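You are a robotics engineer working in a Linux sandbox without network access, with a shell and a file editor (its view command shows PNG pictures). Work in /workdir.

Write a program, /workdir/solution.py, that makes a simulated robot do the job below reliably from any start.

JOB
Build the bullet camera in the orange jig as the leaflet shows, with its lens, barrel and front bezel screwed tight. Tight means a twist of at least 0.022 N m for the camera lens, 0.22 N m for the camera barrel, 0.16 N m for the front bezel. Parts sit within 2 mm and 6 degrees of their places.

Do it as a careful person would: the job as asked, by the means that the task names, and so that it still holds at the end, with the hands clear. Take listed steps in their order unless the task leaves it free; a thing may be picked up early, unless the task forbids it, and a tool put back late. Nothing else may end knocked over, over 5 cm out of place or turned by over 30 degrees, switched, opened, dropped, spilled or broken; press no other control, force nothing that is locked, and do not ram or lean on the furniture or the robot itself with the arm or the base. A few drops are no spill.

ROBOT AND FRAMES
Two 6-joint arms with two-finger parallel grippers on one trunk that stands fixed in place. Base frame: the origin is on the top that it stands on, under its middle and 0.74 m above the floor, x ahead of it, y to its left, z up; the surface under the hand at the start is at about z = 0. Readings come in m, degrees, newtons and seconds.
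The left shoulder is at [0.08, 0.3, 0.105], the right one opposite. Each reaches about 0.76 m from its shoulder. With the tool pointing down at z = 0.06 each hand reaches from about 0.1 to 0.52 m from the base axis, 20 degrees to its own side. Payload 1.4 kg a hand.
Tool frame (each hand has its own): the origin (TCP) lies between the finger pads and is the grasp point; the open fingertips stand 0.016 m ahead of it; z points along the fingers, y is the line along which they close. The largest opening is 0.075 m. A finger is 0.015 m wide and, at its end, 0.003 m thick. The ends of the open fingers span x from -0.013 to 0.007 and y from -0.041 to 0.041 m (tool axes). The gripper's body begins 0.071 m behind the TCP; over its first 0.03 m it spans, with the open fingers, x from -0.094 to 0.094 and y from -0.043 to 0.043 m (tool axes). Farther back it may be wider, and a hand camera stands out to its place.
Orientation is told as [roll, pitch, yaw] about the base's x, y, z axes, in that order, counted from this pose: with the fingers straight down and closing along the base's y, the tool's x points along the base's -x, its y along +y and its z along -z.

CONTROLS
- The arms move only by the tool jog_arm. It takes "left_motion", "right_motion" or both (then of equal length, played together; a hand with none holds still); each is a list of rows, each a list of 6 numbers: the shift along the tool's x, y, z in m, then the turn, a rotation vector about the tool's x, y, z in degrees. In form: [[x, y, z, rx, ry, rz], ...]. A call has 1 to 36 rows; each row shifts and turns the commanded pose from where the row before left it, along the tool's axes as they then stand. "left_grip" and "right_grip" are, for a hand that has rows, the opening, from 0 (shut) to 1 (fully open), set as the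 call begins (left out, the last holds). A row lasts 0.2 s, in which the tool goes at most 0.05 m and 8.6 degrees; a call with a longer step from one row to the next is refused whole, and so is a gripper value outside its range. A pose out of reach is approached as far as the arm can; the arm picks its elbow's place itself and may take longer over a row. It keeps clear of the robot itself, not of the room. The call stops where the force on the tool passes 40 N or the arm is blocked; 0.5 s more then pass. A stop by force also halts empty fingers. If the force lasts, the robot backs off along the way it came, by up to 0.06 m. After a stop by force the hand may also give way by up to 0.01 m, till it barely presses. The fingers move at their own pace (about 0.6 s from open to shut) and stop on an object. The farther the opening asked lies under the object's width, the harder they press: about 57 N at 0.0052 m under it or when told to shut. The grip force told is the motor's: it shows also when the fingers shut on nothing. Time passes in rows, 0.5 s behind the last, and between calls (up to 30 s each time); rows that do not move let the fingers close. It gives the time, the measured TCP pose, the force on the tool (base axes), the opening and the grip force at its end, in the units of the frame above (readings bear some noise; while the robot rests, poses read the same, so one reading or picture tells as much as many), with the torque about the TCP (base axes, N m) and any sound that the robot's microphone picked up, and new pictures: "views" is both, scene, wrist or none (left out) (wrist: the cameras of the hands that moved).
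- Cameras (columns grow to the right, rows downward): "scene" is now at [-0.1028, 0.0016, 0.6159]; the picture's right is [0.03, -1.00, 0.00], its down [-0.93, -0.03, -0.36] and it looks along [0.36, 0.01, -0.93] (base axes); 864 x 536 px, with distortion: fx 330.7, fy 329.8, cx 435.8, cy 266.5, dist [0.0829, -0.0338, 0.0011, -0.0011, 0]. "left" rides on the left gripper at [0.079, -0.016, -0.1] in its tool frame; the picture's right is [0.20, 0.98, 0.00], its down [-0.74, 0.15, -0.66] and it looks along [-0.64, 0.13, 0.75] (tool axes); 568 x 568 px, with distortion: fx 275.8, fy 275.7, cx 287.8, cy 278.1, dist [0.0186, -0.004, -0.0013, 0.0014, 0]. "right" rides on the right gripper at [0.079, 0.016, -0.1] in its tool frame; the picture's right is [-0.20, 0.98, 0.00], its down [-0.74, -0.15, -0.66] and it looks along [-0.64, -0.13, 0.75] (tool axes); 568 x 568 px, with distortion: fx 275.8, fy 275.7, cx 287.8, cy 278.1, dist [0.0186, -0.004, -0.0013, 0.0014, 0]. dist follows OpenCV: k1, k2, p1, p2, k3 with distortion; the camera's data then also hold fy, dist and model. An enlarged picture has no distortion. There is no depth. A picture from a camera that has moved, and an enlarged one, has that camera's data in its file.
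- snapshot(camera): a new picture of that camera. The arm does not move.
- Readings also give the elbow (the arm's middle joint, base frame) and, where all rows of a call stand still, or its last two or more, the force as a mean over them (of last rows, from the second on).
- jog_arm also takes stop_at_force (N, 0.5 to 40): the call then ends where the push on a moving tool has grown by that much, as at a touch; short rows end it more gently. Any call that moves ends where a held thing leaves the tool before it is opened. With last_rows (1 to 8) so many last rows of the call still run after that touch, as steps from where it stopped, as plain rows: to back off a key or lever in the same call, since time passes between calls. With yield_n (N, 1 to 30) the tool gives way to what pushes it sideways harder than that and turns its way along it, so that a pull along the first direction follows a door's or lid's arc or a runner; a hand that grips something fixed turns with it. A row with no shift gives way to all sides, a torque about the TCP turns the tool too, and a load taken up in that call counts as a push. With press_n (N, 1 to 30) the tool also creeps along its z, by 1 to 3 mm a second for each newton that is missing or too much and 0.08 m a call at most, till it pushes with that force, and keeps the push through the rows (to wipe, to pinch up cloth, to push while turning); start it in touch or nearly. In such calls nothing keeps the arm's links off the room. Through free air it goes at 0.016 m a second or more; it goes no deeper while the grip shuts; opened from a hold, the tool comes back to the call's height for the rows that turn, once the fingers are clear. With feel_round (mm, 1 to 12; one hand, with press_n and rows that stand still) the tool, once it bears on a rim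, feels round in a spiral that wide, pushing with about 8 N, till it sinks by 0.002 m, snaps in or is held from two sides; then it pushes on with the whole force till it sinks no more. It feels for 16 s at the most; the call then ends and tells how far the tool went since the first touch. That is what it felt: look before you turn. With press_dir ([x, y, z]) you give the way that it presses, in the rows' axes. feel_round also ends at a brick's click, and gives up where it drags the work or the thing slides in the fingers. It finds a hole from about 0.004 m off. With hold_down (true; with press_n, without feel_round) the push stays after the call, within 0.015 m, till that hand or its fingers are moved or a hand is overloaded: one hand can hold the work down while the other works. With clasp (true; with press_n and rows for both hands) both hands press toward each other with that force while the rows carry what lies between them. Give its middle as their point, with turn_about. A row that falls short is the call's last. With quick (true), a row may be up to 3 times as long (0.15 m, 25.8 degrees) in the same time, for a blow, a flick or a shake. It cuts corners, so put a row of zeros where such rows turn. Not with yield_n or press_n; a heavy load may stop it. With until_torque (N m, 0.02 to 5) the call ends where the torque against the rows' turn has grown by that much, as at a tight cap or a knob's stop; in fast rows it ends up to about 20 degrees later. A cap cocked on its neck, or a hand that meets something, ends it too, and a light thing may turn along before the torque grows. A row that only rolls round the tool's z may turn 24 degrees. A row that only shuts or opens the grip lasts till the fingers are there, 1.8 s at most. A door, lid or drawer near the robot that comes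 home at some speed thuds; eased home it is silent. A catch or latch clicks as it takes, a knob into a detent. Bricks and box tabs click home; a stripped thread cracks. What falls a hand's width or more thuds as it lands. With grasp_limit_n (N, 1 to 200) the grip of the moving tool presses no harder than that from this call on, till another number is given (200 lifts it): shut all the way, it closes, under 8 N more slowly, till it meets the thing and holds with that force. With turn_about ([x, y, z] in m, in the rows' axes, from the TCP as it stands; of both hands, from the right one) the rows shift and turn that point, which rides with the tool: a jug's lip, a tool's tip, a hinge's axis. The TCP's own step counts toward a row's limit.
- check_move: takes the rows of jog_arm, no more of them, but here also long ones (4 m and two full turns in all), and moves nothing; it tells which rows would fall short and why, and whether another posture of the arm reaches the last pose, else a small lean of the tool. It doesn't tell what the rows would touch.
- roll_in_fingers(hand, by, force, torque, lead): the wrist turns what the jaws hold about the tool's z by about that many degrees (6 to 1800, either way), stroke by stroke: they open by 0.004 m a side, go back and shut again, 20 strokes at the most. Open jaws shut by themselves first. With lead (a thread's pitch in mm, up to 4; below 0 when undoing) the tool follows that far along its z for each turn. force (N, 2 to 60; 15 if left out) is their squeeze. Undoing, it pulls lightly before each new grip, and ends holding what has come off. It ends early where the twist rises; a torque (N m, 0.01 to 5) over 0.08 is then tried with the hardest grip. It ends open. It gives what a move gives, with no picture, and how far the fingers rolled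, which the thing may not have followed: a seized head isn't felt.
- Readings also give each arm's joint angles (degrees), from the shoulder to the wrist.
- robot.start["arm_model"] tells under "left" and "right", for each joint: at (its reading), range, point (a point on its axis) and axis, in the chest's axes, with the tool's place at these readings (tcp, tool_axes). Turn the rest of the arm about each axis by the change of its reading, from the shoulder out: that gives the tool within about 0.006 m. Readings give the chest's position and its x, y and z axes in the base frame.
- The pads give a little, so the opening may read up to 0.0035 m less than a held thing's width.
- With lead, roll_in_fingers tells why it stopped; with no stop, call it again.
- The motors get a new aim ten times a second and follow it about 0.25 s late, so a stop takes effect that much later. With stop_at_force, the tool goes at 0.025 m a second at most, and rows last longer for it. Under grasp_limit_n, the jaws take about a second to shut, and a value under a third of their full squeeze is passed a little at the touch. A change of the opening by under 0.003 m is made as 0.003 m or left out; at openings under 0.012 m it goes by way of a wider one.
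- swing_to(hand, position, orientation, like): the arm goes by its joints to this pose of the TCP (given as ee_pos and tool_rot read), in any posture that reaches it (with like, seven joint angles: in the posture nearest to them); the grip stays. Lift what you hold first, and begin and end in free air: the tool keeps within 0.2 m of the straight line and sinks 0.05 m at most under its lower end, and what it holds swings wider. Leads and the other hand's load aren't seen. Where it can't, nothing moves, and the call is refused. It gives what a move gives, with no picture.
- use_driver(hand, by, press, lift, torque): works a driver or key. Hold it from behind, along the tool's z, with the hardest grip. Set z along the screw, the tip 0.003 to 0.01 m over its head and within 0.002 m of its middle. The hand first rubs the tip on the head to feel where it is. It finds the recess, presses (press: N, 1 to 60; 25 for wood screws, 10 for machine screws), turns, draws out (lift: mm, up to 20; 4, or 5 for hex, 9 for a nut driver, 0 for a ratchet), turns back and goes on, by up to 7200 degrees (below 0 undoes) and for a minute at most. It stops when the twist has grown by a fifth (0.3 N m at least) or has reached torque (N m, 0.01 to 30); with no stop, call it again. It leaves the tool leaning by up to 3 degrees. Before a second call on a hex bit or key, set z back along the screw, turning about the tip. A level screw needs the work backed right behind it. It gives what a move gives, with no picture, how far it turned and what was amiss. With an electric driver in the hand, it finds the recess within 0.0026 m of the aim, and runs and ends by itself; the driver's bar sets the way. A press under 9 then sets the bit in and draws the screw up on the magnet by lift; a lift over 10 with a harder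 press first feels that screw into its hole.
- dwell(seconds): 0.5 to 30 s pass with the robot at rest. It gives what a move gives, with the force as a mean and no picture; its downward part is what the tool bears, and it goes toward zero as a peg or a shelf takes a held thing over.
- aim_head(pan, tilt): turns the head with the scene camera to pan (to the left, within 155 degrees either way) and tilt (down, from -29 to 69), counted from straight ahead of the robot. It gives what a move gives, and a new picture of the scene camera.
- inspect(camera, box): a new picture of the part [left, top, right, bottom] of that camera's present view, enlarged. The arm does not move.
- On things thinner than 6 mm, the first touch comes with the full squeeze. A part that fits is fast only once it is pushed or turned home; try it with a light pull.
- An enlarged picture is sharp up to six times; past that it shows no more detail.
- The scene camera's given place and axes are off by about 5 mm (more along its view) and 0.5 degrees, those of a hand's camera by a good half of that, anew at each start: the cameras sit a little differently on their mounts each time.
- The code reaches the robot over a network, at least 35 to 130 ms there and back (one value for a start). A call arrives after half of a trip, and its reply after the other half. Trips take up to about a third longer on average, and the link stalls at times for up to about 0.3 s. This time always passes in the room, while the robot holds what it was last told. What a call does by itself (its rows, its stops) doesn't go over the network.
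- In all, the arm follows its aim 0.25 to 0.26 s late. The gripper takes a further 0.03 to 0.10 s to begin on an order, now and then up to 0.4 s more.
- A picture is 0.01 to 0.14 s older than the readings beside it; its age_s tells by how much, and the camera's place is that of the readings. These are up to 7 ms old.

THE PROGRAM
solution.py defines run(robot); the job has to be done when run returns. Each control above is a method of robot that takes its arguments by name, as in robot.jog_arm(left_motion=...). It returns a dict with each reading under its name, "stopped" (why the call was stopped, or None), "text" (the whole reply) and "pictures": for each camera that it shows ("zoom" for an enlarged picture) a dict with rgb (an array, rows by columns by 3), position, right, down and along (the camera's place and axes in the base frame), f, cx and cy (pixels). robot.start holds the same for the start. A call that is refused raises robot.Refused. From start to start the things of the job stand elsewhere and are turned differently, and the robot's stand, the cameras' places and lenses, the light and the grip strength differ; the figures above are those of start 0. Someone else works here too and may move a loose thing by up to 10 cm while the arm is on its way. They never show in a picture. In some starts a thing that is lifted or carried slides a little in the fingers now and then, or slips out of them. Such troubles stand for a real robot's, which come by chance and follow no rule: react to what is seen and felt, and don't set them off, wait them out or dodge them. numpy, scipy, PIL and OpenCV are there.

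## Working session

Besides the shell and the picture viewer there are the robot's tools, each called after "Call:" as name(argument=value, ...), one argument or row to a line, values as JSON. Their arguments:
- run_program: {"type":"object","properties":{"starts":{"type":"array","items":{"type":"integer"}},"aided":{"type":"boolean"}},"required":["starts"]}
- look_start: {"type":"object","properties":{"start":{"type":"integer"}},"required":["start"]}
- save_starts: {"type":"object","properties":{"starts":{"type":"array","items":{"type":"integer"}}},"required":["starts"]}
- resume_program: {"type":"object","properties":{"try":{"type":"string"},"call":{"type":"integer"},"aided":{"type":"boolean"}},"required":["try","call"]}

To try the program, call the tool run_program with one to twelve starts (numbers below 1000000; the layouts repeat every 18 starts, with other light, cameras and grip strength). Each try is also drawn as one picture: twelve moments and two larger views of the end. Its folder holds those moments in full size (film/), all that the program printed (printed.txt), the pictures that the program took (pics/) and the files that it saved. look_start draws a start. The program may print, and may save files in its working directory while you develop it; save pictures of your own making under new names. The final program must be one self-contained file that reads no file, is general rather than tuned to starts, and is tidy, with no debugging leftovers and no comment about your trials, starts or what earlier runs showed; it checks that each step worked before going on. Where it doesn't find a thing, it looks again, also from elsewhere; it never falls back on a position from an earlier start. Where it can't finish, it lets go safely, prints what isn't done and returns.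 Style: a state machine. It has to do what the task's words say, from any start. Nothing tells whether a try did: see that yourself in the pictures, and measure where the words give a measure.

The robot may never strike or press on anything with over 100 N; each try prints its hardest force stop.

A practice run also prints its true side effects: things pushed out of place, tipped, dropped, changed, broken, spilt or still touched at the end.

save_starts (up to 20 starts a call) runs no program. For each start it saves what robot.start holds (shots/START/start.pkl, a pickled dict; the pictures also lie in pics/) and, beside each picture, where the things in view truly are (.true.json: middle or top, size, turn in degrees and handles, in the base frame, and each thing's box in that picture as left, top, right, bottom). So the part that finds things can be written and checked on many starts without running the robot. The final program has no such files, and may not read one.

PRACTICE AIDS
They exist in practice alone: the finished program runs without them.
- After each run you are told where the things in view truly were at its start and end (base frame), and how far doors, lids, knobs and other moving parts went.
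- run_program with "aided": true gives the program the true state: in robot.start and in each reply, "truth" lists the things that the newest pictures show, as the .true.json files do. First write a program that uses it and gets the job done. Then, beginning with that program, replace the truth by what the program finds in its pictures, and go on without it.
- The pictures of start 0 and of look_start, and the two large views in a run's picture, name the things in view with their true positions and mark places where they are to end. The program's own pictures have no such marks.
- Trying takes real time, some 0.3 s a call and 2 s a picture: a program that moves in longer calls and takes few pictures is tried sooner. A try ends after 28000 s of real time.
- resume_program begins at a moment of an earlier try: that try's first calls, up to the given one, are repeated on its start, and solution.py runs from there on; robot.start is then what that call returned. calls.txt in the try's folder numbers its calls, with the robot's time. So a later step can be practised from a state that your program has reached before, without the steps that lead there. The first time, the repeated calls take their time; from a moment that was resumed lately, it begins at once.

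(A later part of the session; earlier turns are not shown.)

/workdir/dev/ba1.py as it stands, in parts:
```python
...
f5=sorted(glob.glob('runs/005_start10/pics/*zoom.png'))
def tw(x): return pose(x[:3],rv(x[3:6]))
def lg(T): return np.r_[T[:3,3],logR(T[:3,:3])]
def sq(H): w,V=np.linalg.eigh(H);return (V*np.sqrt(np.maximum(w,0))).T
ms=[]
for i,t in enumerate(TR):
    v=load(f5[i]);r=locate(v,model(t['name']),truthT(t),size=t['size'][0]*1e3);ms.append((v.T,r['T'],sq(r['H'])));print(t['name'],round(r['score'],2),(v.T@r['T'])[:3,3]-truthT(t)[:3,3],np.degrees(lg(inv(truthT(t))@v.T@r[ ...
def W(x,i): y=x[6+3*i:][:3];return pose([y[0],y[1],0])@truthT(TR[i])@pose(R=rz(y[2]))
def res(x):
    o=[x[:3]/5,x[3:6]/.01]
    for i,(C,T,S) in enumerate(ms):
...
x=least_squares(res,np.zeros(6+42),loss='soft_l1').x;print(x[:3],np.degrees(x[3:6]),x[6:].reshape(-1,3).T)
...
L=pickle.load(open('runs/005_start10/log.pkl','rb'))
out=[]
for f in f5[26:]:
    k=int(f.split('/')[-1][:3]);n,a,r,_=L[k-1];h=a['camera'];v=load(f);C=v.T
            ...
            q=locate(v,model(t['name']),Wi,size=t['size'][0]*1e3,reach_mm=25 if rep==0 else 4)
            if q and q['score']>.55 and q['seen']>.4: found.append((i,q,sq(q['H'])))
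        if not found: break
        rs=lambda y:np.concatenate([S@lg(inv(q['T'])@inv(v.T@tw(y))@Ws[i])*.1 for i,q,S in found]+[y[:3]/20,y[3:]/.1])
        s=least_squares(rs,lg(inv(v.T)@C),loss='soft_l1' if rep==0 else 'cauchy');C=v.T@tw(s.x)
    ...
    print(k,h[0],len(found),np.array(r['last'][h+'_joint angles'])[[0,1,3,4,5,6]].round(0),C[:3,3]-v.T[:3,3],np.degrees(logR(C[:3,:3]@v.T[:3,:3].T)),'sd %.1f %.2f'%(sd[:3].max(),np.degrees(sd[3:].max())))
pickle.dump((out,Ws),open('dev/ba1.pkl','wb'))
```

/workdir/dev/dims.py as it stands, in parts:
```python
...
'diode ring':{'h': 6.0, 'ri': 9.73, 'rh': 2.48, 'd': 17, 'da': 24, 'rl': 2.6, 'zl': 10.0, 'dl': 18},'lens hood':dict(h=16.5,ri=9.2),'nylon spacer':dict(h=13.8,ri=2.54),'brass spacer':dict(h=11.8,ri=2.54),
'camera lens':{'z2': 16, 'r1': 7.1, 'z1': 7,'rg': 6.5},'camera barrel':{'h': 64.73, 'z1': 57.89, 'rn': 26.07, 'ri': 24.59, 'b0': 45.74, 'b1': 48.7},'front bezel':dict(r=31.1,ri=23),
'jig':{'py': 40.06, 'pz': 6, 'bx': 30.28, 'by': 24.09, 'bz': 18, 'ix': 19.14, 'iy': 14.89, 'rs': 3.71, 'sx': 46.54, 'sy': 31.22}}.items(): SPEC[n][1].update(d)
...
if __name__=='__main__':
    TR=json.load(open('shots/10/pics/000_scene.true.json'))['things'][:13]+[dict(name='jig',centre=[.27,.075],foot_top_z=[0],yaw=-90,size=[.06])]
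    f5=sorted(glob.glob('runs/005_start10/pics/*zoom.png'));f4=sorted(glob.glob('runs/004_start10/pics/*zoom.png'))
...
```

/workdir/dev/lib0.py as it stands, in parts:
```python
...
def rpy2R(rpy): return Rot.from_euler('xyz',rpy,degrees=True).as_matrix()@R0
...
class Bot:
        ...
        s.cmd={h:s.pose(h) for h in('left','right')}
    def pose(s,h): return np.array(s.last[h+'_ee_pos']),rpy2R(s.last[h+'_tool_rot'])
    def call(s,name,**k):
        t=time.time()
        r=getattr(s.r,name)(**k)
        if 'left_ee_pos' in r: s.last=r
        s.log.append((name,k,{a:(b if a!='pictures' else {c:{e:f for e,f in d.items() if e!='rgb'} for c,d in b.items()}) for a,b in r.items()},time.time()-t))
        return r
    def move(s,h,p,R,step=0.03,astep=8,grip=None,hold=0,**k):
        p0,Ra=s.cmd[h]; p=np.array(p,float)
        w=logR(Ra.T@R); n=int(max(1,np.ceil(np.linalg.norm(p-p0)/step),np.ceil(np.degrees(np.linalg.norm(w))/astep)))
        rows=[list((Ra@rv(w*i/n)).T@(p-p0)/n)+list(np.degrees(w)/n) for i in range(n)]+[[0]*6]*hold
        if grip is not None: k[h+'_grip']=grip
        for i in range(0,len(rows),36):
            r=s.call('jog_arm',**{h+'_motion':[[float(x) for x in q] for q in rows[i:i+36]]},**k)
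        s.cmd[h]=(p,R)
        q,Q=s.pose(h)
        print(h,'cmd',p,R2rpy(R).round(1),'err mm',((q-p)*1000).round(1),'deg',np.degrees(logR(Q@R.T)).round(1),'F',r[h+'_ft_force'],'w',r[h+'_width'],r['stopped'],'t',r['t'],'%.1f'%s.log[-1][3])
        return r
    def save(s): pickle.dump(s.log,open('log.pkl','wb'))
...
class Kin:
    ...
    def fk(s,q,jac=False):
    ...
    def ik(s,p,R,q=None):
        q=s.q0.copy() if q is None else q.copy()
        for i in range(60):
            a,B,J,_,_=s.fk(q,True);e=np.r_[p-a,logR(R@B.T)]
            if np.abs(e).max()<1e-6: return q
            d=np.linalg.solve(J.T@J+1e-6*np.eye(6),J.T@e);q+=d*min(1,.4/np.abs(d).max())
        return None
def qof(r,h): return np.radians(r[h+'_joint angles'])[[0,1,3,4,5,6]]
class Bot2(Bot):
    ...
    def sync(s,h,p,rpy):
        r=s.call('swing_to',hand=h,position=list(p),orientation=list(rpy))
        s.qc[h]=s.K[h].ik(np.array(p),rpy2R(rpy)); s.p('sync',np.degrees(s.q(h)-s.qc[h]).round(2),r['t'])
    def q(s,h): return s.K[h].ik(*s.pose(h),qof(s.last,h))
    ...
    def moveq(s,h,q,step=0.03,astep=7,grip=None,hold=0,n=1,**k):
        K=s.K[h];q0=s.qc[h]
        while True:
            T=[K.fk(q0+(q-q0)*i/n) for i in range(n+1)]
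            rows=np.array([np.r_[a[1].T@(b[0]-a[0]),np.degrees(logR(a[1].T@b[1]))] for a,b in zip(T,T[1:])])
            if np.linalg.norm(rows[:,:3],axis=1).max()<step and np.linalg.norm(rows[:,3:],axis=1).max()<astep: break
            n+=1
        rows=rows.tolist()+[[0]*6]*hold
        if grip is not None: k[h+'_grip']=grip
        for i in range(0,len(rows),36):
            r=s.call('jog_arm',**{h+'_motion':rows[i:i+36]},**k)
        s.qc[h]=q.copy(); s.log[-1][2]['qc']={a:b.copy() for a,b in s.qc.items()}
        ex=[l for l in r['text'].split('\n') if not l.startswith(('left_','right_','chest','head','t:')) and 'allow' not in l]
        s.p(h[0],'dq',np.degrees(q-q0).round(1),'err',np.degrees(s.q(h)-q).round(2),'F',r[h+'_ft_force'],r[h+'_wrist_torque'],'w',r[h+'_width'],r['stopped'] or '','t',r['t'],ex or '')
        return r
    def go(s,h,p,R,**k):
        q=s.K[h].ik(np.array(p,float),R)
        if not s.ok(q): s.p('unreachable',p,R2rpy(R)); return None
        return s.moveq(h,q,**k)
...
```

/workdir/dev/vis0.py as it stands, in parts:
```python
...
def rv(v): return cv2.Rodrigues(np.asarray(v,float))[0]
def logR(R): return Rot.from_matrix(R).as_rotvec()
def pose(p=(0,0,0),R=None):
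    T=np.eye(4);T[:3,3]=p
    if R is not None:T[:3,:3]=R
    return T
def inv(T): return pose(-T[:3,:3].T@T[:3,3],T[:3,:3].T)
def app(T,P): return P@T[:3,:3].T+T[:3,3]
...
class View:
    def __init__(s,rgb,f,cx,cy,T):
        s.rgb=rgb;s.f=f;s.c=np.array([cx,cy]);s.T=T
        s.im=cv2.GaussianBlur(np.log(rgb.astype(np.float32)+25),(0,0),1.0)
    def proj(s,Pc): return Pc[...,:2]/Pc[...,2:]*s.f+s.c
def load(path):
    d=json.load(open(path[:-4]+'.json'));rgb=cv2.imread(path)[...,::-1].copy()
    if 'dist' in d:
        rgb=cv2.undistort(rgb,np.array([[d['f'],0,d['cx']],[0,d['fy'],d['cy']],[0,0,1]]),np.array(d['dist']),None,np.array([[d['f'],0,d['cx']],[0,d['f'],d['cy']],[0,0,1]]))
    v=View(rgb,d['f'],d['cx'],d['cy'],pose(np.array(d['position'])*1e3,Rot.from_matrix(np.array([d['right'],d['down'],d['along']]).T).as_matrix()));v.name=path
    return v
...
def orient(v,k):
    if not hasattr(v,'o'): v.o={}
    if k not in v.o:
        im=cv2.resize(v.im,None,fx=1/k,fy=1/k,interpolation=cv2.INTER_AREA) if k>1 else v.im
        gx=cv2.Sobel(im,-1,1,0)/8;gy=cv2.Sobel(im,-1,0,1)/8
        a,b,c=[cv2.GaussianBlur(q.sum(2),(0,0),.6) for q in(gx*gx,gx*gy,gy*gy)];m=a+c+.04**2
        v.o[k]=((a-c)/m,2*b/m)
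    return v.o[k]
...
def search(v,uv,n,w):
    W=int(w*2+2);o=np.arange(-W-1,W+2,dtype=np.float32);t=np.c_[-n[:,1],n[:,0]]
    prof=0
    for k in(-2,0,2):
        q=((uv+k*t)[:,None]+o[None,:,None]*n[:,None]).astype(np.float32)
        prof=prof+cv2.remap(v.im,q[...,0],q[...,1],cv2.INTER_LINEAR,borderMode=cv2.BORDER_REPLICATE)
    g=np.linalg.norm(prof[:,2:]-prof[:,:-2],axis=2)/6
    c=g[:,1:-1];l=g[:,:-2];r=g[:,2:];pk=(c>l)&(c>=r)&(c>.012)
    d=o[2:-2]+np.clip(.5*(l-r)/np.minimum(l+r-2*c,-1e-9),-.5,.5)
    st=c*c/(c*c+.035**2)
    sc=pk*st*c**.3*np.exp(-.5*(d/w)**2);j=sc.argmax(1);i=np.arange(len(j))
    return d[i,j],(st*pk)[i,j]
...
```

```bash
cd /workdir; export OMP_NUM_THREADS=1 OPENBLAS_NUM_THREADS=1; python3 - <<'EOF'
s=open('dev/vis0.py').read()
s=s.replace("s.im=cv2.GaussianBlur(np.log(rgb.astype(np.float32)+25),(0,0),1.0)","s.im=cv2.GaussianBlur(rgb.astype(np.float32),(0,0),1.0)")
s=s.replace("if k>1 else v.im\n","if k>1 else v.im\n        im=np.log(im+25)\n")
s=s.replace("pk=(c>l)&(c>=r)&(c>.012)","pk=(c>l)&(c>=r)")
s=s.replace("    st=c*c","    c=c/(prof[:,2:-2].mean(2)+25);pk&=c>.012\n    st=c*c")
s+='''
def tw(x): return pose(x[:3],rv(x[3:6]))
def lg(T): return np.r_[T[:3,3],logR(T[:3,:3])]
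def whiten(r,zc=0):
    eye=inv(r['T'])[:3,3];C=4*np.linalg.inv(r['H']+np.diag([1e-4]*3+[1e-2]*3))
    C[:3,:3]+=np.outer(eye,eye)*.006**2+np.eye(3)*(.1**2+(eye@eye)*3e-4**2)
    A=np.eye(6)[:,3:].copy();A[0,1]=-zc;A[1,0]=zc;C+=A@A.T*.006**2
    return np.linalg.cholesky(np.linalg.inv(C)).T
'''
open('dev/vis0.py','w').write(s)
s=open('dev/dims.py').read()
s=s.replace("dict(r=31.1,ri=23)","dict(r=30,ri=22.2,h=13.6)")
open('dev/dims.py','w').write(s)
s=open('dev/ba1.py').read()
s=s.replace("sq(r['H'])","whiten(r,t['size'][-1]*500)").replace("sq(q['H'])","whiten(q,t['size'][-1]*500)").replace("*.2);o",");o").replace("*.1 for i"," for i").replace("size=[.06]","size=[.06,.02]")
s=s.replace("for f in f5[26:]:","L=[l for l in L if l[0]=='inspect']\nfor f,l in zip(f5[26:],L[26:]):").replace("=L[k-1]","=l")
open('dev/ba1.py','w').write(s)
EOF
time python3 dev/ba1.py > /tmp/o.txt; head -40 /tmp/o.txt; tail -22 /tmp/o.txt
```

```text
tail cap 0.71 [ 2.92 -7.39 13.58] [-0.21 -0.95  0.41]
sealing ring 0.84 [-0.29 -6.72  7.56] [ 0.9  -0.2   1.02]
power board 0.82 [-0.82 -7.39  7.32] [ 0.63 -0.34  0.47]
sensor board 0.9 [ 1.54 -6.91  8.81] [ 0.4  -0.58  0.42]
diode ring 0.96 [ 0.   -6.47  7.91] [ 0.31 -0.5   0.38]
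lens hood 0.89 [ 1.13 -7.55  6.6 ] [-0.86  0.33 -0.27]
brass spacer 0.65 [ 10.14 -14.17 -20.41] [ 2.28  0.66 -0.27]
nylon spacer 0.85 [ 5.6  -8.27 -0.49] [-0.58 -0.81 -0.3 ]
brass spacer 0.8 [ 2.34 -7.11  1.91] [-1.92 -2.25 -0.24]
nylon spacer 0.82 [ 9.1  -8.49  3.1 ] [ 0.14  0.24 -0.62]
camera lens 0.71 [ 1.72 -7.81  9.67] [-0.14  0.39 -0.27]
camera barrel 0.67 [ 2.78 -8.03 10.99] [-0.1   0.36 -2.69]
front bezel 0.92 [ 2.24 -5.74  6.68] [-0.81 -0.12 -0.25]
jig 0.86 [12.05 -1.72  2.82] [ 0.93 -0.67  0.19]
[-4.22  0.67  9.2 ] [-0.41 -0.25  0.46] [[ 1.52  0.21 -0.24 -0.12  0.08 -0.12 -0.08  0.11  0.16 -0.1  -0.16 -0.   -0.08  7.8 ]
 [-0.01  0.01 -0.05  0.01  0.24 -0.06 -0.24 -0.38  0.18 -0.03  0.27 -0.15  0.14  4.95]
 [ 0.06 -0.    0.06  0.05  0.05  0.    0.   -0.    0.   -0.    0.    0.01  0.   -0.05]]
77 l 5 [ 28.  -6. 117.  60.  86.  73.] [-4.7  -0.14 -1.17] [ 1.98  0.46 -1.01] sd 1.0 0.27
80 l 3 [ 37.  22.  83.  72.  94. -20.] [-1.32  6.25  3.73] [ 1.67 -0.63 -0.53] sd 1.8 0.39
82 l 5 [ 13.   4.  92.  86.  87. -41.] [1.64 5.46 4.33] [ 0.92  0.57 -0.91] sd 0.9 0.15
85 l 4 [ 35.  23.  76.  86. 102.  73.] [-3.61 -0.11  0.35] [ 1.69  0.45 -0.97] sd 1.0 0.27
88 l 4 [ 35.  23.  77.  86. 102.  74.] [-3.    0.57  0.68] [ 1.7  0.5 -0.8] sd 0.9 0.24
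92 l 4 [ 35.  23.  77.  86. 102.  73.] [-4.27 -0.54  0.03] [ 1.74  0.45 -1.12] sd 0.9 0.23
94 l 3 [  7. -16. 123.  63.  85.  -7.] [-3.71  3.76  1.11] [ 1.09  0.43 -0.64] sd 1.3 0.35
97 l 4 [ 38.  30.  72.  80.  80. -84.] [7.3  2.14 3.52] [ 1.6  -0.   -0.94] sd 1.1 0.25
99 l 6 [26.  2. 97. 88. 84. 15.] [-1.41  3.77  3.16] [ 1.37  0.14 -1.2 ] sd 1.2 0.23
102 l 6 [21.  6. 94. 78. 84. 74.] [-5.07 -2.    0.22] [ 1.67  0.62 -1.06] sd 1.0 0.22
105 l 6 [21.  6. 94. 78. 84. 74.] [-4.88 -2.38 -0.06] [ 1.72  0.65 -1.05] sd 0.9 0.22
109 l 6 [21.  6. 94. 78. 84. 74.] [-4.29 -1.26  0.12] [ 1.75  0.61 -0.81] sd 1.0 0.23
112 l 6 [ 14. -21. 116.  76.  87. -75.] [3.54 4.87 3.28] [ 0.96  0.65 -0.77] sd 0.8 0.14
114 l 10 [ 43.   2.  94.  76.  84. -44.] [5.16 5.88 4.04] [ 1.94 -0.04 -0.87] sd 0.5 0.09
117 l 4 [34. 37. 59. 78. 85. 40.] [-4.7   1.62  0.52] [ 2.42  0.03 -0.93] sd 1.3 0.33
119 l 4 [19. 28. 74. 79. 83. 46.] [-3.23  0.33  1.86] [ 1.77  0.68 -0.85] sd 1.2 0.32
122 l 4 [18. 28. 73. 80. 82. 46.] [-3.9  -1.07  1.92] [ 1.67  0.66 -1.05] sd 1.2 0.32
126 l 4 [19. 28. 74. 80. 83. 46.] [-3.32  0.32  2.13] [ 1.72  0.65 -0.8 ] sd 1.2 0.32
128 l 8 [54. 13. 82. 80. 98. -3.] [1.55 5.88 3.42] [ 2.24 -0.37 -0.94] sd 0.8 0.13
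131 l 5 [  10.   15.   83.   76.   77. -106.] [6.12 3.27 2.54] [ 0.95  1.11 -0.62] sd 0.9 0.15
133 l 3 [14. 25. 81. 80. 82. 22.] [-4.05  2.58  2.47] [ 1.14  0.05 -0.87] sd 2.7 0.61
136 l 6 [ 50.  -6. 105.  87.  84. -91.] [6.8  1.34 3.18] [ 1.37 -0.72 -0.83] sd 0.9 0.19
139 l 6 [ 50.  -6. 105.  87.  84. -92.] [6.4  0.34 3.17] [ 1.35 -0.74 -1.16] sd 0.9 0.18
271 r 6 [ 56.  28.  66.  78.  79. -18.] [ 6.34 -9.26 -2.15] [-2.52  4.13 -1.5 ] sd 0.8 0.15
273 r 5 [ 29.  22.  77.  78.  84. -42.] [ 4.61 -5.51 -3.7 ] [ 0.16  4.87 -1.83] sd 1.0 0.20
278 r 2 [ 26.  20.  80.  78.  94. -20.] [ 6.7  -5.18 -1.98] [ 0.73  4.46 -1.92] sd 1.7 0.35
281 r 3 [ 26.  20.  80.  78.  94. -20.] [ 6.44 -5.02 -1.11] [ 0.72  4.62 -1.94] sd 1.3 0.28
284 r 3 [ 26.  20.  80.  78.  94. -20.] [ 6.31 -4.09 -0.84] [ 0.66  4.68 -1.67] sd 1.3 0.28
289 r 7 [ 39.   2. 104.  80.  81. -58.] [ 1.87 -9.19 -7.43] [-0.2   4.4  -2.15] sd 0.8 0.14
291 r 2 [23.  8. 92. 80. 91. 85.] [11.35 -6.75 -2.64] [ 0.67  4.44 -1.69] sd 2.1 0.44
293 r 3 [16.  8. 93. 80. 80. 18.] [ 7.96 -0.38  1.36] [ 1.11  3.92 -1.83] sd 1.8 0.38
296 r 3 [16.  8. 93. 80. 80. 18.] [ 7.98 -0.23  1.14] [ 1.06  3.94 -1.8 ] sd 1.9 0.41
299 r 3 [16.  8. 94. 80. 79. 17.] [ 8.63 -1.55  2.  ] [ 1.21  4.03 -2.13] sd 1.8 0.38
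301 r 3 [26. 29. 66. 79. 92. 39.] [10.92 -6.6   0.18] [ 0.64  4.61 -1.81] sd 1.2 0.30
304 r 3 [ 29.  10.  93.  73. 102.  -3.] [ 7.05 -5.14 -0.78] [ 0.5   4.35 -1.86] sd 1.7 0.37
306 r 6 [ 48.   1. 100.  82.  80. -47.] [ 3.64 -8.11 -5.05] [-1.37  4.19 -2.11] sd 0.8 0.14
308 r 6 [ 50.   9.  92.  83.  86. -31.] [ 7.42 -8.57 -2.64] [-1.32  4.53 -2.28] sd 1.3 0.28
311 r 7 [ 50.   9.  93.  82.  87. -31.] [ 5.49 -7.42 -2.57] [-1.43  4.03 -2.  ] sd 1.3 0.24
314 r 7 [ 50.   9.  92.  83.  87. -31.] [ 5.98 -8.04 -2.64] [-1.42  4.16 -2.29] sd 1.2 0.22
316 r 7 [ 50.  16.  83.  71.  81. -30.] [ 5.81 -9.74 -3.45] [-1.89  4.48 -1.59] sd 0.8 0.14
318 r 6 [53. 15. 86. 78. 88. 92.] [ 17.51 -10.97  -7.69] [-1.79  4.2  -2.06] sd 0.8 0.17
321 r 4 [ 35.  16.  84.  82.  99. -19.] [ 7.24 -5.51 -1.36] [ 0.14  4.38 -1.95] sd 1.4 0.29
323 r 5 [58. 16. 81. 76. 92. 40.] [10.83 -9.09 -3.64] [-2.19  3.58 -1.55] sd 1.2 0.23
326 r 5 [59. 16. 81. 76. 92. 41.] [10.2  -9.1  -3.78] [-2.24  3.53 -1.48] sd 1.2 0.22
329 r 5 [58. 16. 81. 76. 91. 40.] [11.77 -9.43 -3.7 ] [-2.19  3.65 -1.73] sd 1.1 0.21
real	1m0.407s
user	0m59.346s
sys	0m0.743s
```

```bash
cd /workdir; export OMP_NUM_THREADS=1 OPENBLAS_NUM_THREADS=1; cat > dev/ba2.py <<'EOF'
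from dims import *
import lib0
np.set_printoptions(precision=2,suppress=True,linewidth=200)
out,Ws=pickle.load(open('dev/ba1.pkl','rb'));st=pickle.load(open('shots/10/start.pkl','rb'))
for h in('left','right'):
    K=lib0.Kin(st,h);D=[o for o in out if o['h']==h and len(o['found'])>=3]
    HE=[]
    for o in D:
        l=o['last'];T=pose(np.array(l[h+'_ee_pos'])*1e3,lib0.rpy2R(l[h+'_tool_rot']));HE.append(lg(inv(T)@o['Cr']))
    print(h,np.mean(HE,0),np.std(HE,0)*[1,1,1,57,57,57]);E=tw(np.mean(HE,0))
    for o in D:
        T=o['Cr']@inv(E);l=o['last'];o['q']=K.ik(T[:3,3]/1e3,T[:3,:3],lib0.qof(l,h));p,R,J,ax,pt=K.fk(o['q'],True)
        o['tau']=J.T@np.r_[l[h+'_ft_force'],l[h+'_wrist_torque']]
        ms=[(1,1.47,(pt[1]+pt[2])/2),(2,.98,(pt[2]+pt[3])/2),(3,.47,(pt[3]+pt[4])/2),(4,.4,pt[5]),(5,.7,p-R[:,2]*.09-R[:,0]*.03)]
        o['g']=np.array([sum(m*9.81*np.cross(c-pt[j],[0,0,-1])@ax[j] for k,m,c in ms if k>=j) for j in range(6)])
    print('q noise',np.degrees(np.std([o['q']-lib0.qof(o['last'],h) for o in D],0)),'g',np.mean([o['g'] for o in D],0),np.std([o['g'] for o in D],0),'tau',np.abs([o['tau'] for o in D]).mean(0))
    def pred(x,o):
        p,R=K.fk(o['q']+np.radians(x[:6]+x[18:24]*o['g']+x[24:30]*np.sign(o['tau'])+x[30:36]*np.tanh(o['g']/.03)))
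        return tw(x[12:18]*[1,1,1,1/57.3,1/57.3,1/57.3])@pose(p*1e3,R)@E@tw(x[6:12]*[1,1,1,1/57.3,1/57.3,1/57.3])
    for name,on in(('off+he',[1,1,0,0,0,0]),('+bl',[1,1,0,0,1,0]),('+sag',[1,1,0,1,1,0]),('+gbl',[1,1,0,1,1,1]),('+base',[1,1,1,1,1,1])):
        sd=np.r_[[3]*6,3,3,5,.4,.4,.4,3,3,3,.5,.5,.5,[1]*18]*(np.repeat(on,6)+1e-5)
        def res(x): return np.concatenate([np.linalg.cholesky(o['H']).T@(lg(inv(o['Cr'])@pred(x*sd,o))-lg(inv(o['Cr'])@o['C'])) for o in D]+[x])
        s=least_squares(res,np.zeros(36),loss='soft_l1',f_scale=2);x=s.x*sd
        e=np.array([np.r_[app(pred(x,o),np.array([0,-40,190]))-app(o['C'],np.array([0,-40,190])),np.degrees(logR(pred(x,o)[:3,:3]@o['C'][:3,:3].T))] for o in D])
        print(name,'cost %.0f'%s.cost,len(D),'rms',np.sqrt((e**2).mean(0)),'\n   ',*[x[6*i:6*i+6] for i in range(6) if on[i]])
EOF
python3 dev/ba2.py; grep '^r' runs/005_start10/log.txt | tail -32 | cut -c1-100
```

```text
left [ 78.84 -16.23 -98.77  -0.6   -0.49   1.3 ] [0.42 0.47 0.16 0.07 0.05 0.03]
q noise [0.07 0.08 0.08 0.06 0.03 0.07] g [0.   6.28 5.18 0.11 0.02 0.  ] [0.   2.25 0.16 0.17 0.11 0.01] tau [0.16 0.25 0.72 0.49 0.09 0.07]
off+he cost 2259 42 rms [0.9  1.84 1.69 0.47 0.53 0.16] 
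    [-0.1   0.96 -0.71  0.92  0.99 -1.11] [ 1.74  0.55 -5.54  0.32  0.14  0.06]
+bl cost 2145 42 rms [0.87 1.93 1.75 0.44 0.49 0.16] 
    [-0.09  1.   -0.92  1.14  1.03 -1.11] [ 1.81 -0.16 -5.14  0.2   0.15  0.07] [-0.01 -0.09  0.06 -0.04  0.12 -0.04]
+sag cost 1778 42 rms [0.6  1.8  1.62 0.36 0.48 0.16] 
    [-0.01  1.42 -0.94  1.4   1.05 -1.02] [ 2.04 -1.38 -4.13 -0.07  0.18  0.08] [ 0.   -0.04 -0.07  0.86 -1.27 -0.18] [-0.01  0.    0.03 -0.02  0.05 -0.05]
+gbl cost 1687 42 rms [0.61 1.64 1.56 0.37 0.5  0.16] 
    [ 0.03  1.37 -0.16  1.63  1.06 -0.98] [ 2.09 -2.05 -3.37  0.01  0.15  0.06] [ 0.   -0.05 -0.27  0.69  1.25  0.13] [-0.01 -0.    0.02 -0.02  0.   -0.04] [ 0.    0.15 -0.02  0.08 -0.31 -0.07]
+base cost 491 42 rms [0.45 0.62 0.41 0.25 0.29 0.14] 
    [-0.46  0.55  0.7   1.19  0.67 -0.83] [ 2.24 -1.95 -3.74 -0.15  0.14  0.04] [ 4.89 -0.86 -1.38 -0.11 -1.26 -0.67] [ 0.    0.03 -0.1   0.48  0.74  0.07] [ 0.04 -0.   -0.    0.    0.05 -0.03] [-0.    0.06  0.08  0.1   0.04  0.12]
right [ 78.93  16.36 -99.92  -0.51  -0.63   1.69] [0.21 0.31 0.16 0.05 0.06 0.03]
q noise [0.04 0.06 0.06 0.05 0.03 0.04] g [ 0.    7.39  5.22  0.15  0.01 -0.  ] [0.   1.51 0.15 0.15 0.08 0.01] tau [0.17 0.31 0.73 0.51 0.07 0.06]
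off+he cost 5474 43 rms [1.88 4.67 2.28 0.65 0.34 0.21] 
    [-1.96  2.61 -0.34  1.88 -1.45 -0.15] [-0.94  2.67 -2.11 -0.02  0.36  0.37]
+bl cost 5119 43 rms [2.1  4.24 2.35 0.66 0.39 0.21] 
    [-2.02  2.32  0.38  1.4  -1.51 -0.14] [-0.1   3.78 -2.82 -0.14  0.26  0.23] [ 0.06  0.15 -0.03  0.18  0.23 -0.03]
+sag cost 4977 43 rms [2.26 4.16 2.5  0.67 0.33 0.21] 
    [-2.24  3.34  5.03  4.08 -1.66 -0.37] [-0.3  -5.29  5.67 -0.21  0.28  0.24] [ 0.   -0.08 -1.53  2.93  3.88  1.42] [ 0.06  0.16 -0.02  0.17  0.23 -0.01]
+gbl cost 4951 43 rms [2.12 4.23 2.46 0.67 0.27 0.21] 
    [-2.27  3.2   4.19  4.16 -1.7  -0.4 ] [-0.26 -5.84  5.72 -0.2   0.26  0.22] [-0.   -0.09 -1.48  2.44 -0.03 -0.07] [ 0.05  0.16 -0.03  0.17  0.18 -0.01] [-0.    0.32  0.39  0.12  0.31  0.14]
+base cost 601 43 rms [0.53 0.68 1.18 0.35 0.18 0.16] 
    [-1.69  0.27  0.2   4.01 -2.71  0.97] [-0.23 -4.7   6.46 -0.2   0.18  0.18] [14.26 -3.69 -3.64 -0.05 -0.89  0.86] [ 0.    0.03 -0.03  0.99  1.68  0.  ] [ 0.04 -0.02  0.01  0.    0.05 -0.03] [-0.    0.03  0.02  0.04  0.01  0.02]
r dq [-27.5  -5.9  12.   -0.6   5.6 -24.1] err [-0.04  0.76 -0.72  0.21 -0.29  0.2 ] F [1.8, 1.6, 0.
r dq [ -5.7 -22.2  21.3   5.4  16.  103. ] err [-0.15  0.11  0.08 -0.16 -0.3  -0.48] F [1.9, 0.8, 1.
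r dq [  2.8  20.6 -19.1  -5.1  -6.6 -81.1] err [-0.11  0.25 -0.38  0.18  0.28  0.  ] F [-1.6, -0.7, 
r dq [-2. -2. -2. -2.  2.  2.] err [ 0.04  0.27  0.17 -0.05 -0.06 -0.21] F [-4.7, -2.4, -2.7] [0.05,
r dq [ 2.  2.  2.  2. -2. -2.] err [-0.08  0.06 -0.11  0.1  -0.04  0.03] F [4.9, 2.9, 2.1] [-0.01, -
r dq [ 2.  2.  2.  2. -2. -2.] err [ 0.09  0.44 -0.67  0.31  0.24  0.2 ] F [-5.2, -3.7, -1.9] [0.05,
r dq [-2. -2. -2. -2.  2.  2.] err [ 0.19  0.31 -0.3   0.13 -0.    0.01] F [0.3, 0.3, 0.0] [-0.04, 0
r dq [ 17.7 -15.8  21.2   1.9  -8.6  81.8] err [ 0.03 -0.04 -0.18  0.1   0.31 -0.06] F [1.9, 1.0, 0.
r dq [  -4.9   -2.5    2.7    0.3   -4.5 -120. ] err [-0.19  0.04 -0.01  0.08  0.19  0.02] F [-1.2, 
r dq [-15.7   6.7 -12.5   0.6  10.7 143.3] err [ 0.   -0.11  0.24 -0.03  0.03  0.13] F [0.7, 0.0, 0.
r dq [ -7.4  -0.7   1.9  -0.9 -11.8 -67.8] err [-0.08  0.29 -0.3   0.01  0.17  0.2 ] F [-2.6, -0.6, 
r dq [ 2.  2.  2. -2.  2.  2.] err [-0.19  0.03 -0.03  0.24  0.01 -0.04] F [-2.6, -1.8, -2.4] [0.06,
r dq [-2. -2. -2.  2. -2. -2.] err [-0.07  0.38 -0.43  0.05  0.17  0.21] F [-0.2, 0.4, -1.5] [0.0, -
r dq [-2. -2. -2.  2. -2. -2.] err [ 0.21  0.56 -0.61  0.2   0.52  0.58] F [0.6, -0.5, -3.2] [0.0, -
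r dq [ 2.  2.  2. -2.  2.  2.] err [-0.22 -0.16  0.12  0.02 -0.2  -0.33] F [1.7, 0.0, 1.6] [0.05, 0.
r dq [ 10.1  21.5 -27.6  -0.4  13.1  21.4] err [-0.15  0.14 -0.14 -0.25 -0.21 -0.31] F [-3.4, -0.9, 
r dq [  2.8 -19.   27.5  -6.4   9.2 -42.5] err [-0.14  0.29 -0.37  0.43  0.03  0.06] F [1.4, 0.7, 1.
r dq [ 19.2  -9.4   5.9   9.4 -21.3 -43.2] err [-0.32  0.05  0.25 -0.28 -0.16  0.03] F [0.6, 2.1, 0.
r dq [ 1.7  8.1 -6.9  0.8  6.2 16.2] err [-0.08  0.16  0.12 -0.37 -0.46 -0.12] F [-1.1, -2.3, -0.5] 
r dq [ 2. -2.  2. -2.  2.  2.] err [-0.28 -0.13  0.45 -0.19  0.04 -0.26] F [1.0, 0.7, 0.2] [0.04, 0.
r dq [-2.  2. -2.  2. -2. -2.] err [-0.25 -0.19  0.44 -0.51  0.03 -0.17] F [-2.1, -1.4, -0.9] [0.02,
r dq [-2.  2. -2.  2. -2. -2.] err [-0.38  0.01  0.16 -0.36  0.1  -0.38] F [-2.7, -1.7, -1.0] [-0.03
r dq [ 2. -2.  2. -2.  2.  2.] err [-0.22 -0.08  0.07  0.13 -0.22 -0.14] F [2.2, 0.7, 0.3] [0.0, 0.0
r dq [  0.4   7.1  -8.8 -12.3  -6.    0.3] err [ 0.15  0.11 -0.19  0.34  0.1   0.05] F [-1.4, -2.4, 
r dq [  2.9  -0.4   2.7   7.6   7.5 122. ] err [-0.12 -0.11  0.04  0.09 -0.01 -0.22] F [-0.7, -0.3, 
r dq [ -17.8    1.    -2.1    3.6   11.  -111. ] err [-0.49 -0.09 -0.07  0.13 -0.26 -0.16] F [-2.8, 
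r dq [23.6 -0.2 -3.2 -6.3 -7.7 59.8] err [-0.43 -0.19 -0.02  0.24  0.01 -0.69] F [-1.3, -2.2, -1.3] 
r dq [ 2. -2. -2.  2.  2.  2.] err [-0.34  0.4  -0.55  0.49 -0.38 -0.53] F [-0.4, -1.0, -1.7] [0.03,
r dq [-2.  2.  2. -2. -2. -2.] err [-0.12 -0.05 -0.06  0.15  0.25  0.11] F [-1.7, -0.5, 1.4] [-0.07,
r dq [-2.  2.  2. -2. -2. -2.] err [ 0.11 -0.33  0.48 -0.26  0.24  0.52] F [0.5, 1.9, 1.6] [-0.05, -
r dq [ 2. -2. -2.  2.  2.  2.] err [-0.42  0.03  0.17  0.01 -0.24 -0.46] F [0.2, -0.8, -1.6] [0.03, 
r dq [-95.9 -13.5  17.2   3.3  -1.6 -47.7] err [-0.42 -0.02 -0.16  0.29  0.01 -0.32] F [2.7, -1.6, 1
```

```bash
cd /workdir; export OMP_NUM_THREADS=1 OPENBLAS_NUM_THREADS=1; sed -i 's/3,3,5,.4,.4,.4,3,3,3,.5,.5,.5/2,2,4,.4,.4,.4,30,30,30,3,3,3/; s/for name,on in((.off+he.*/for name,on in(("base",[1,1,1,0,0,0]),("bl",[1,1,1,0,1,0]),("sag",[1,1,1,1,1,0]),("all",[1,1,1,1,1,1])):/' dev/ba2.py; python3 dev/ba2.py
cat > solution.py <<'EOF'
import sys; sys.path.insert(0,'/workdir/dev')
from lib0 import *
def run(robot):
    b=Bot2(robot); h='right'; K=b.K[h]
    def show(tag):
        r=b.last;q=b.q(h);p,R,J,_,_=K.fk(q,True)
        b.p(tag,r['t'],'mm',((p-K.fk(b.qc[h])[0])*1e3).round(1),'err',np.degrees(q-b.qc[h]).round(2),'tau',(J.T@np.r_[r[h+'_ft_force'],r[h+'_wrist_torque']]).round(2))
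    R=rpy2R([0,0,30])
    b.sync(h,[.3,-.25,.12],[0,0,30]); show('#sync')
    for i in range(3): b.call('dwell',seconds=1);show('#dw')
    for p in ([.28,-.05,.1],[.3,-.2,.11]):
        b.go(h,p,R);show('#go')
        for i in range(5): b.call('dwell',seconds=.5);show('#dw')
        b.call('dwell',seconds=5);show('#dw')
        for i in range(3): b.go(h,p,R);show('#zero')
    p=np.array(p)
    for d in [[1,0,0]]*4+[[-1,0,0]]*4+[[0,1,0]]*4+[[0,0,-2]]*4:
        p=p+np.array(d)/1e3; b.go(h,p,R);show('#'+str(d))
    b.save()
EOF
```

```text
left [ 78.84 -16.23 -98.77  -0.6   -0.49   1.3 ] [0.42 0.47 0.16 0.07 0.05 0.03]
q noise [0.07 0.08 0.08 0.06 0.03 0.07] g [0.   6.28 5.18 0.11 0.02 0.  ] [0.   2.25 0.16 0.17 0.11 0.01] tau [0.16 0.25 0.72 0.49 0.09 0.07]
base cost 833 42 rms [0.58 0.7  0.4  0.31 0.39 0.16] 
    [-0.06  0.96  0.05  1.43  0.63 -0.88] [ 2.12  1.88 -8.17 -0.2   0.19 -0.04] [ 6.84 -0.72 -7.53 -0.07 -1.2  -0.3 ]
bl cost 729 42 rms [0.56 0.69 0.42 0.34 0.4  0.15] 
    [-0.1   1.12 -0.09  1.6   0.63 -0.95] [ 2.03  1.72 -8.26 -0.28  0.19 -0.03] [ 7.18 -1.22 -8.04 -0.16 -1.34 -0.27] [ 0.03 -0.03  0.03 -0.    0.06 -0.04]
sag cost 559 42 rms [0.47 0.64 0.42 0.25 0.29 0.14] 
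    [-0.09  0.5   0.85  1.1   0.63 -0.92] [ 2.07 -1.41 -4.51 -0.18  0.19 -0.01] [ 7.   -1.19 -2.12 -0.07 -1.22 -0.28] [-0.    0.04 -0.09  0.84  0.86  3.8 ] [ 0.04 -0.03  0.01 -0.    0.06 -0.03]
all cost 487 42 rms [0.45 0.62 0.41 0.25 0.29 0.14] 
    [-0.08  0.56  0.68  1.19  0.67 -0.9 ] [ 2.08 -1.91 -3.79 -0.15  0.19 -0.02] [ 6.91 -1.28 -1.4  -0.12 -1.27 -0.29] [-0.    0.03 -0.09  0.47  0.73  0.07] [ 0.04 -0.   -0.    0.    0.06 -0.04] [0.   0.06 0.08 0.1  0.04 0.13]
right [ 78.93  16.36 -99.92  -0.51  -0.63   1.69] [0.21 0.31 0.16 0.05 0.06 0.03]
q noise [0.04 0.06 0.06 0.05 0.03 0.04] g [ 0.    7.39  5.22  0.15  0.01 -0.  ] [0.   1.51 0.15 0.15 0.08 0.01] tau [0.17 0.31 0.73 0.51 0.07 0.06]
base cost 811 43 rms [0.67 0.79 1.19 0.37 0.27 0.17] 
    [-0.97  0.54 -1.03  5.41 -2.88  0.84] [ 0.32  1.03  0.3  -0.28  0.13  0.11] [ 19.57  -2.03 -17.48  -0.07  -1.02  -0.01]
bl cost 718 43 rms [0.57 0.74 1.21 0.36 0.27 0.16] 
    [-0.95  0.43 -0.99  5.31 -2.87  0.85] [ 0.26  0.7   0.74 -0.29  0.15  0.13] [ 19.08  -2.58 -16.97  -0.2   -0.89  -0.02] [ 0.04 -0.01  0.01  0.01  0.05 -0.04]
sag cost 599 43 rms [0.54 0.68 1.17 0.35 0.19 0.16] 
    [-0.87  0.21  0.13  4.   -2.72  0.95] [-0.18 -3.9   5.74 -0.2   0.17  0.19] [18.52 -2.8  -4.64 -0.06 -0.88  0.03] [-0.    0.04 -0.01  1.05  1.49  0.07] [ 0.04 -0.02  0.    0.    0.05 -0.02]
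all cost 592 43 rms [0.53 0.68 1.17 0.35 0.18 0.16] 
    [-0.87  0.27 -0.04  4.11 -2.72  0.96] [-0.19 -4.39  6.19 -0.19  0.17  0.18] [18.6  -2.79 -4.39 -0.05 -0.9   0.03] [ 0.    0.03  0.    0.91  1.59 -0.  ] [ 0.04 -0.02  0.01  0.    0.05 -0.03] [ 0.    0.03 -0.    0.04  0.01  0.02]
```

Call:
run_program(
  starts=[10],
  aided=true,
)

```text
start 10: the program ran to its end; ended at 50 s after 40 calls; force stops 0; side effects: none; picture: runs/006_start10/film.png
truly, at the start (base frame, m): tail cap middle [0.389, -0.106, 0.039], turned -26.0 degrees; sealing ring middle [0.296, 0.307, 0.018], turned -96.0 degrees; power board middle [0.204, 0.228, 0.021], turned -96.0 degrees; sensor board middle [0.375, 0.039, 0.007], turned -68.0 degrees; diode ring middle [0.287, 0.219, 0.019], turned -96.0 degrees; lens hood middle [0.207, 0.08, 0.009], turned 81.0 degrees; brass spacer middle [0.111, -0.101, 0.006], turned 99.0 degrees; nylon spacer middle [0.214, 0.018, 0.007], turned -37.0 degrees; brass spacer middle [0.14, 0.084, 0.006], turned -100.0 degrees; nylon spacer middle [0.457, -0.108, 0.007], turned 22.0 degrees; camera lens middle [0.241, -0.179, 0.024], turned 87.0 degrees; camera barrel middle [0.407, -0.207, 0.033], turned 78.0 degrees; front bezel middle [0.413, 0.163, 0.007], turned -17.0 degrees; ribbed parts board middle [0.25, 0.268, 0.008], turned -96.0 degrees; leaflet middle [0.581, 0.139, 0.133], turned -88.0 degrees; peg board middle [0.268, -0.13, 0.008], turned -93.0 degrees
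truly, at the end (base frame, m): tail cap middle [0.389, -0.106, 0.039], turned -26.0 degrees; sealing ring middle [0.296, 0.307, 0.018], turned -96.0 degrees; power board middle [0.204, 0.228, 0.021], turned -96.0 degrees; sensor board middle [0.375, 0.039, 0.007], turned -68.0 degrees; diode ring middle [0.287, 0.219, 0.019], turned -96.0 degrees; lens hood middle [0.207, 0.08, 0.009], turned 81.0 degrees; brass spacer middle [0.111, -0.101, 0.006], turned 99.0 degrees; nylon spacer middle [0.214, 0.018, 0.007], turned -37.0 degrees; brass spacer middle [0.14, 0.084, 0.006], turned -100.0 degrees; nylon spacer middle [0.457, -0.108, 0.007], turned 22.0 degrees; camera lens middle [0.241, -0.179, 0.024], turned 87.0 degrees; camera barrel middle [0.407, -0.207, 0.033], turned 78.0 degrees; front bezel middle [0.413, 0.163, 0.007], turned -17.0 degrees; peg board middle [0.268, -0.13, 0.008], turned -93.0 degrees; ribbed parts board middle [0.25, 0.268, 0.008], turned -96.0 degrees; leaflet middle [0.581, 0.139, 0.133], turned -88.0 degrees
```

```bash
cd /workdir; grep '#' runs/006*/log.txt
```

```text
#sync 1.2 mm [-0.3  0.1  0.4] err [-0.02  0.34 -0.38  0.48 -0.09 -0.02] tau [-0.1   0.02  0.15  0.15 -0.03  0.01]
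#dw 2.8 mm [-0.1  0.2  0.4] err [ 0.    0.1  -0.18  0.2  -0.07  0.  ] tau [ 0.   -0.08 -0.39 -0.23 -0.   -0.  ]
#dw 4.4 mm [-0.1  0.2  0.4] err [ 0.    0.1  -0.18  0.2  -0.07  0.  ] tau [ 0.1  -0.26 -0.71 -0.35 -0.02 -0.03]
#dw 6.0 mm [-0.2  0.2  0.4] err [ 0.01  0.08 -0.16  0.2  -0.07  0.01] tau [-0.11 -0.2  -0.68 -0.39  0.12 -0.09]
#go 8.2 mm [-2.2 -0.9  1.3] err [ 0.02 -0.5   0.42  0.09 -0.32 -0.08] tau [ 0.12  0.72  1.89  1.3  -0.01 -0.09]
#dw 9.3 mm [-2.1 -0.9  1.3] err [ 0.02 -0.57  0.51 -0.02 -0.29 -0.08] tau [ 0.2   0.17  0.73  0.56 -0.15 -0.01]
#dw 10.4 mm [-2.1 -0.8  1.3] err [ 0.03 -0.56  0.49 -0.01 -0.29 -0.07] tau [-0.07  0.12  0.77  0.65  0.05 -0.06]
#dw 11.5 mm [-2.1 -0.8  1.3] err [ 0.03 -0.56  0.49 -0.01 -0.29 -0.07] tau [ 0.18  0.28  0.88  0.63 -0.08 -0.04]
#dw 12.6 mm [-2.  -0.8  1.3] err [ 0.02 -0.54  0.46 -0.01 -0.29 -0.08] tau [ 0.18  0.19  0.49  0.33 -0.1  -0.03]
#dw 13.7 mm [-2.  -0.8  1.3] err [ 0.02 -0.54  0.46 -0.01 -0.29 -0.08] tau [ 0.1   0.29  0.66  0.42 -0.01 -0.05]
#dw 19.3 mm [-2.  -0.8  1.3] err [ 0.02 -0.54  0.46 -0.01 -0.29 -0.08] tau [-0.28  0.02  0.44  0.43  0.14 -0.07]
#zero 20.1 mm [-2.  -0.8  1.3] err [ 0.02 -0.54  0.46 -0.01 -0.29 -0.08] tau [ 0.16  0.2   0.53  0.34 -0.09 -0.01]
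#zero 20.9 mm [-2.  -0.8  1.3] err [ 0.02 -0.54  0.46 -0.01 -0.29 -0.08] tau [ 0.18  0.4   0.63  0.29 -0.1  -0.03]
#zero 21.7 mm [-2.  -0.8  1.3] err [ 0.02 -0.54  0.46 -0.01 -0.29 -0.08] tau [-0.02  0.06  0.33  0.27 -0.   -0.04]
#go 23.5 mm [-1.  -1.3 -1.7] err [-0.21 -0.18  0.61 -0.32 -0.09 -0.11] tau [ 0.02 -0.33 -1.22 -0.75 -0.03  0.04]
#dw 24.6 mm [-1.2 -1.4 -1.7] err [-0.22 -0.14  0.58 -0.23 -0.08 -0.02] tau [ 0.01 -0.23 -0.88 -0.56 -0.02  0.01]
#dw 25.7 mm [-1.2 -1.4 -1.7] err [-0.21 -0.14  0.58 -0.23 -0.08 -0.11] tau [-0.28 -0.16 -0.83 -0.58  0.13 -0.07]
#dw 26.8 mm [-1.2 -1.4 -1.7] err [-0.21 -0.14  0.58 -0.23 -0.08 -0.11] tau [ 0.3  -0.29 -0.92 -0.55 -0.21  0.05]
#dw 27.9 mm [-1.2 -1.4 -1.7] err [-0.21 -0.14  0.58 -0.23 -0.08 -0.11] tau [ 0.16 -0.29 -0.98 -0.6  -0.14  0.03]
#dw 29.1 mm [-1.2 -1.4 -1.7] err [-0.21 -0.14  0.58 -0.23 -0.08 -0.11] tau [-0.17  0.03 -0.53 -0.52  0.08 -0.02]
#dw 34.7 mm [-1.3 -1.4 -1.7] err [-0.15 -0.17  0.61 -0.24  0.02 -0.05] tau [-0.07 -0.2  -0.76 -0.44  0.05 -0.03]
#zero 35.5 mm [-1.3 -1.4 -1.7] err [-0.15 -0.17  0.61 -0.24  0.02 -0.05] tau [ 0.   -0.   -0.36 -0.28  0.   -0.02]
#zero 36.3 mm [-1.3 -1.4 -1.7] err [-0.15 -0.17  0.61 -0.24  0.02 -0.05] tau [ 0.15 -0.01 -0.32 -0.22 -0.08  0.02]
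#zero 37.1 mm [-1.3 -1.4 -1.7] err [-0.15 -0.17  0.61 -0.24  0.02 -0.05] tau [ 0.16 -0.28 -0.7  -0.34 -0.12  0.01]
#[1, 0, 0] 37.9 mm [-0.4 -0.8 -0.8] err [-0.14 -0.22  0.42 -0.29 -0.01  0.06] tau [ 0.01 -0.38 -1.3  -0.81  0.   -0.01]
#[1, 0, 0] 38.8 mm [-0.5 -0.8 -0.8] err [-0.14 -0.24  0.44 -0.3  -0.01  0.06] tau [ 0.09  0.13  0.85  0.7  -0.11  0.08]
#[1, 0, 0] 39.6 mm [ 0.6 -0.5 -0.7] err [-0.16 -0.    0.14 -0.24 -0.01  0.04] tau [ 0.16  0.24  0.85  0.53 -0.14  0.03]
#[1, 0, 0] 40.4 mm [-0.4 -0.  -0.6] err [ 0.01 -0.16  0.3  -0.24 -0.01  0.11] tau [ 0.2   0.29  0.87  0.5  -0.15  0.05]
#[-1, 0, 0] 41.2 mm [ 0.6 -0.  -0.6] err [-0.06  0.04  0.08 -0.21 -0.01  0.04] tau [-0.06  0.02  0.63  0.51 -0.02  0.  ]
#[-1, 0, 0] 42.0 mm [0.6 0.8 0.3] err [ 0.09  0.09 -0.19 -0.   -0.01  0.09] tau [-0.11 -0.08 -0.69 -0.6   0.13 -0.07]
#[-1, 0, 0] 43.0 mm [-0.3 -0.1  0.1] err [ 0.01 -0.07  0.06  0.01  0.    0.01] tau [-0.28 -0.3  -1.13 -0.72  0.16 -0.03]
#[-1, 0, 0] 43.8 mm [-0.4 -0.1  0.1] err [ 0.01 -0.09  0.08  0.01 -0.    0.01] tau [-0.24  0.04 -0.81 -0.78  0.19 -0.09]
#[0, 1, 0] 44.6 mm [-0.6 -0.2 -0.2] err [ 0.03 -0.04  0.11  0.03  0.01 -0.07] tau [-0.26  0.04 -0.19 -0.22  0.18 -0.05]
#[0, 1, 0] 45.5 mm [-0.  -0.5 -0.1] err [-0.07 -0.04  0.07 -0.03 -0.   -0.17] tau [-0.09  0.29  0.68  0.32  0.07 -0.05]
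#[0, 1, 0] 46.3 mm [-0.5 -0.8  0.3] err [-0.1  -0.17  0.13  0.05 -0.   -0.1 ] tau [-0.27 -0.29 -1.31 -0.89  0.16 -0.02]
#[0, 1, 0] 47.1 mm [-1.  -0.1 -0.1] err [ 0.07 -0.21  0.26 -0.05 -0.   -0.03] tau [-0.02  0.12  0.61  0.48  0.01 -0.02]
#[0, 0, -2] 47.9 mm [-0.3  0.2  0.6] err [ 0.05 -0.14  0.01  0.04 -0.01  0.05] tau [-0.12 -0.21 -0.13  0.12  0.09 -0.05]
#[0, 0, -2] 48.7 mm [-0.7 -0.1  0.9] err [ 0.05 -0.16 -0.02  0.18  0.   -0.05] tau [ 0.03 -0.22 -0.09  0.16  0.02 -0.05]
#[0, 0, -2] 49.5 mm [-1.  -0.2  1.4] err [ 0.06 -0.24 -0.04  0.29 -0.   -0.04] tau [-0.22 -0.18 -0.49 -0.26  0.16 -0.09]
#[0, 0, -2] 50.3 mm [-0.7 -0.   2.1] err [ 0.07 -0.18 -0.27  0.45  0.   -0.03] tau [ 0.01 -0.01 -0.18 -0.12  0.   -0.  ]
```

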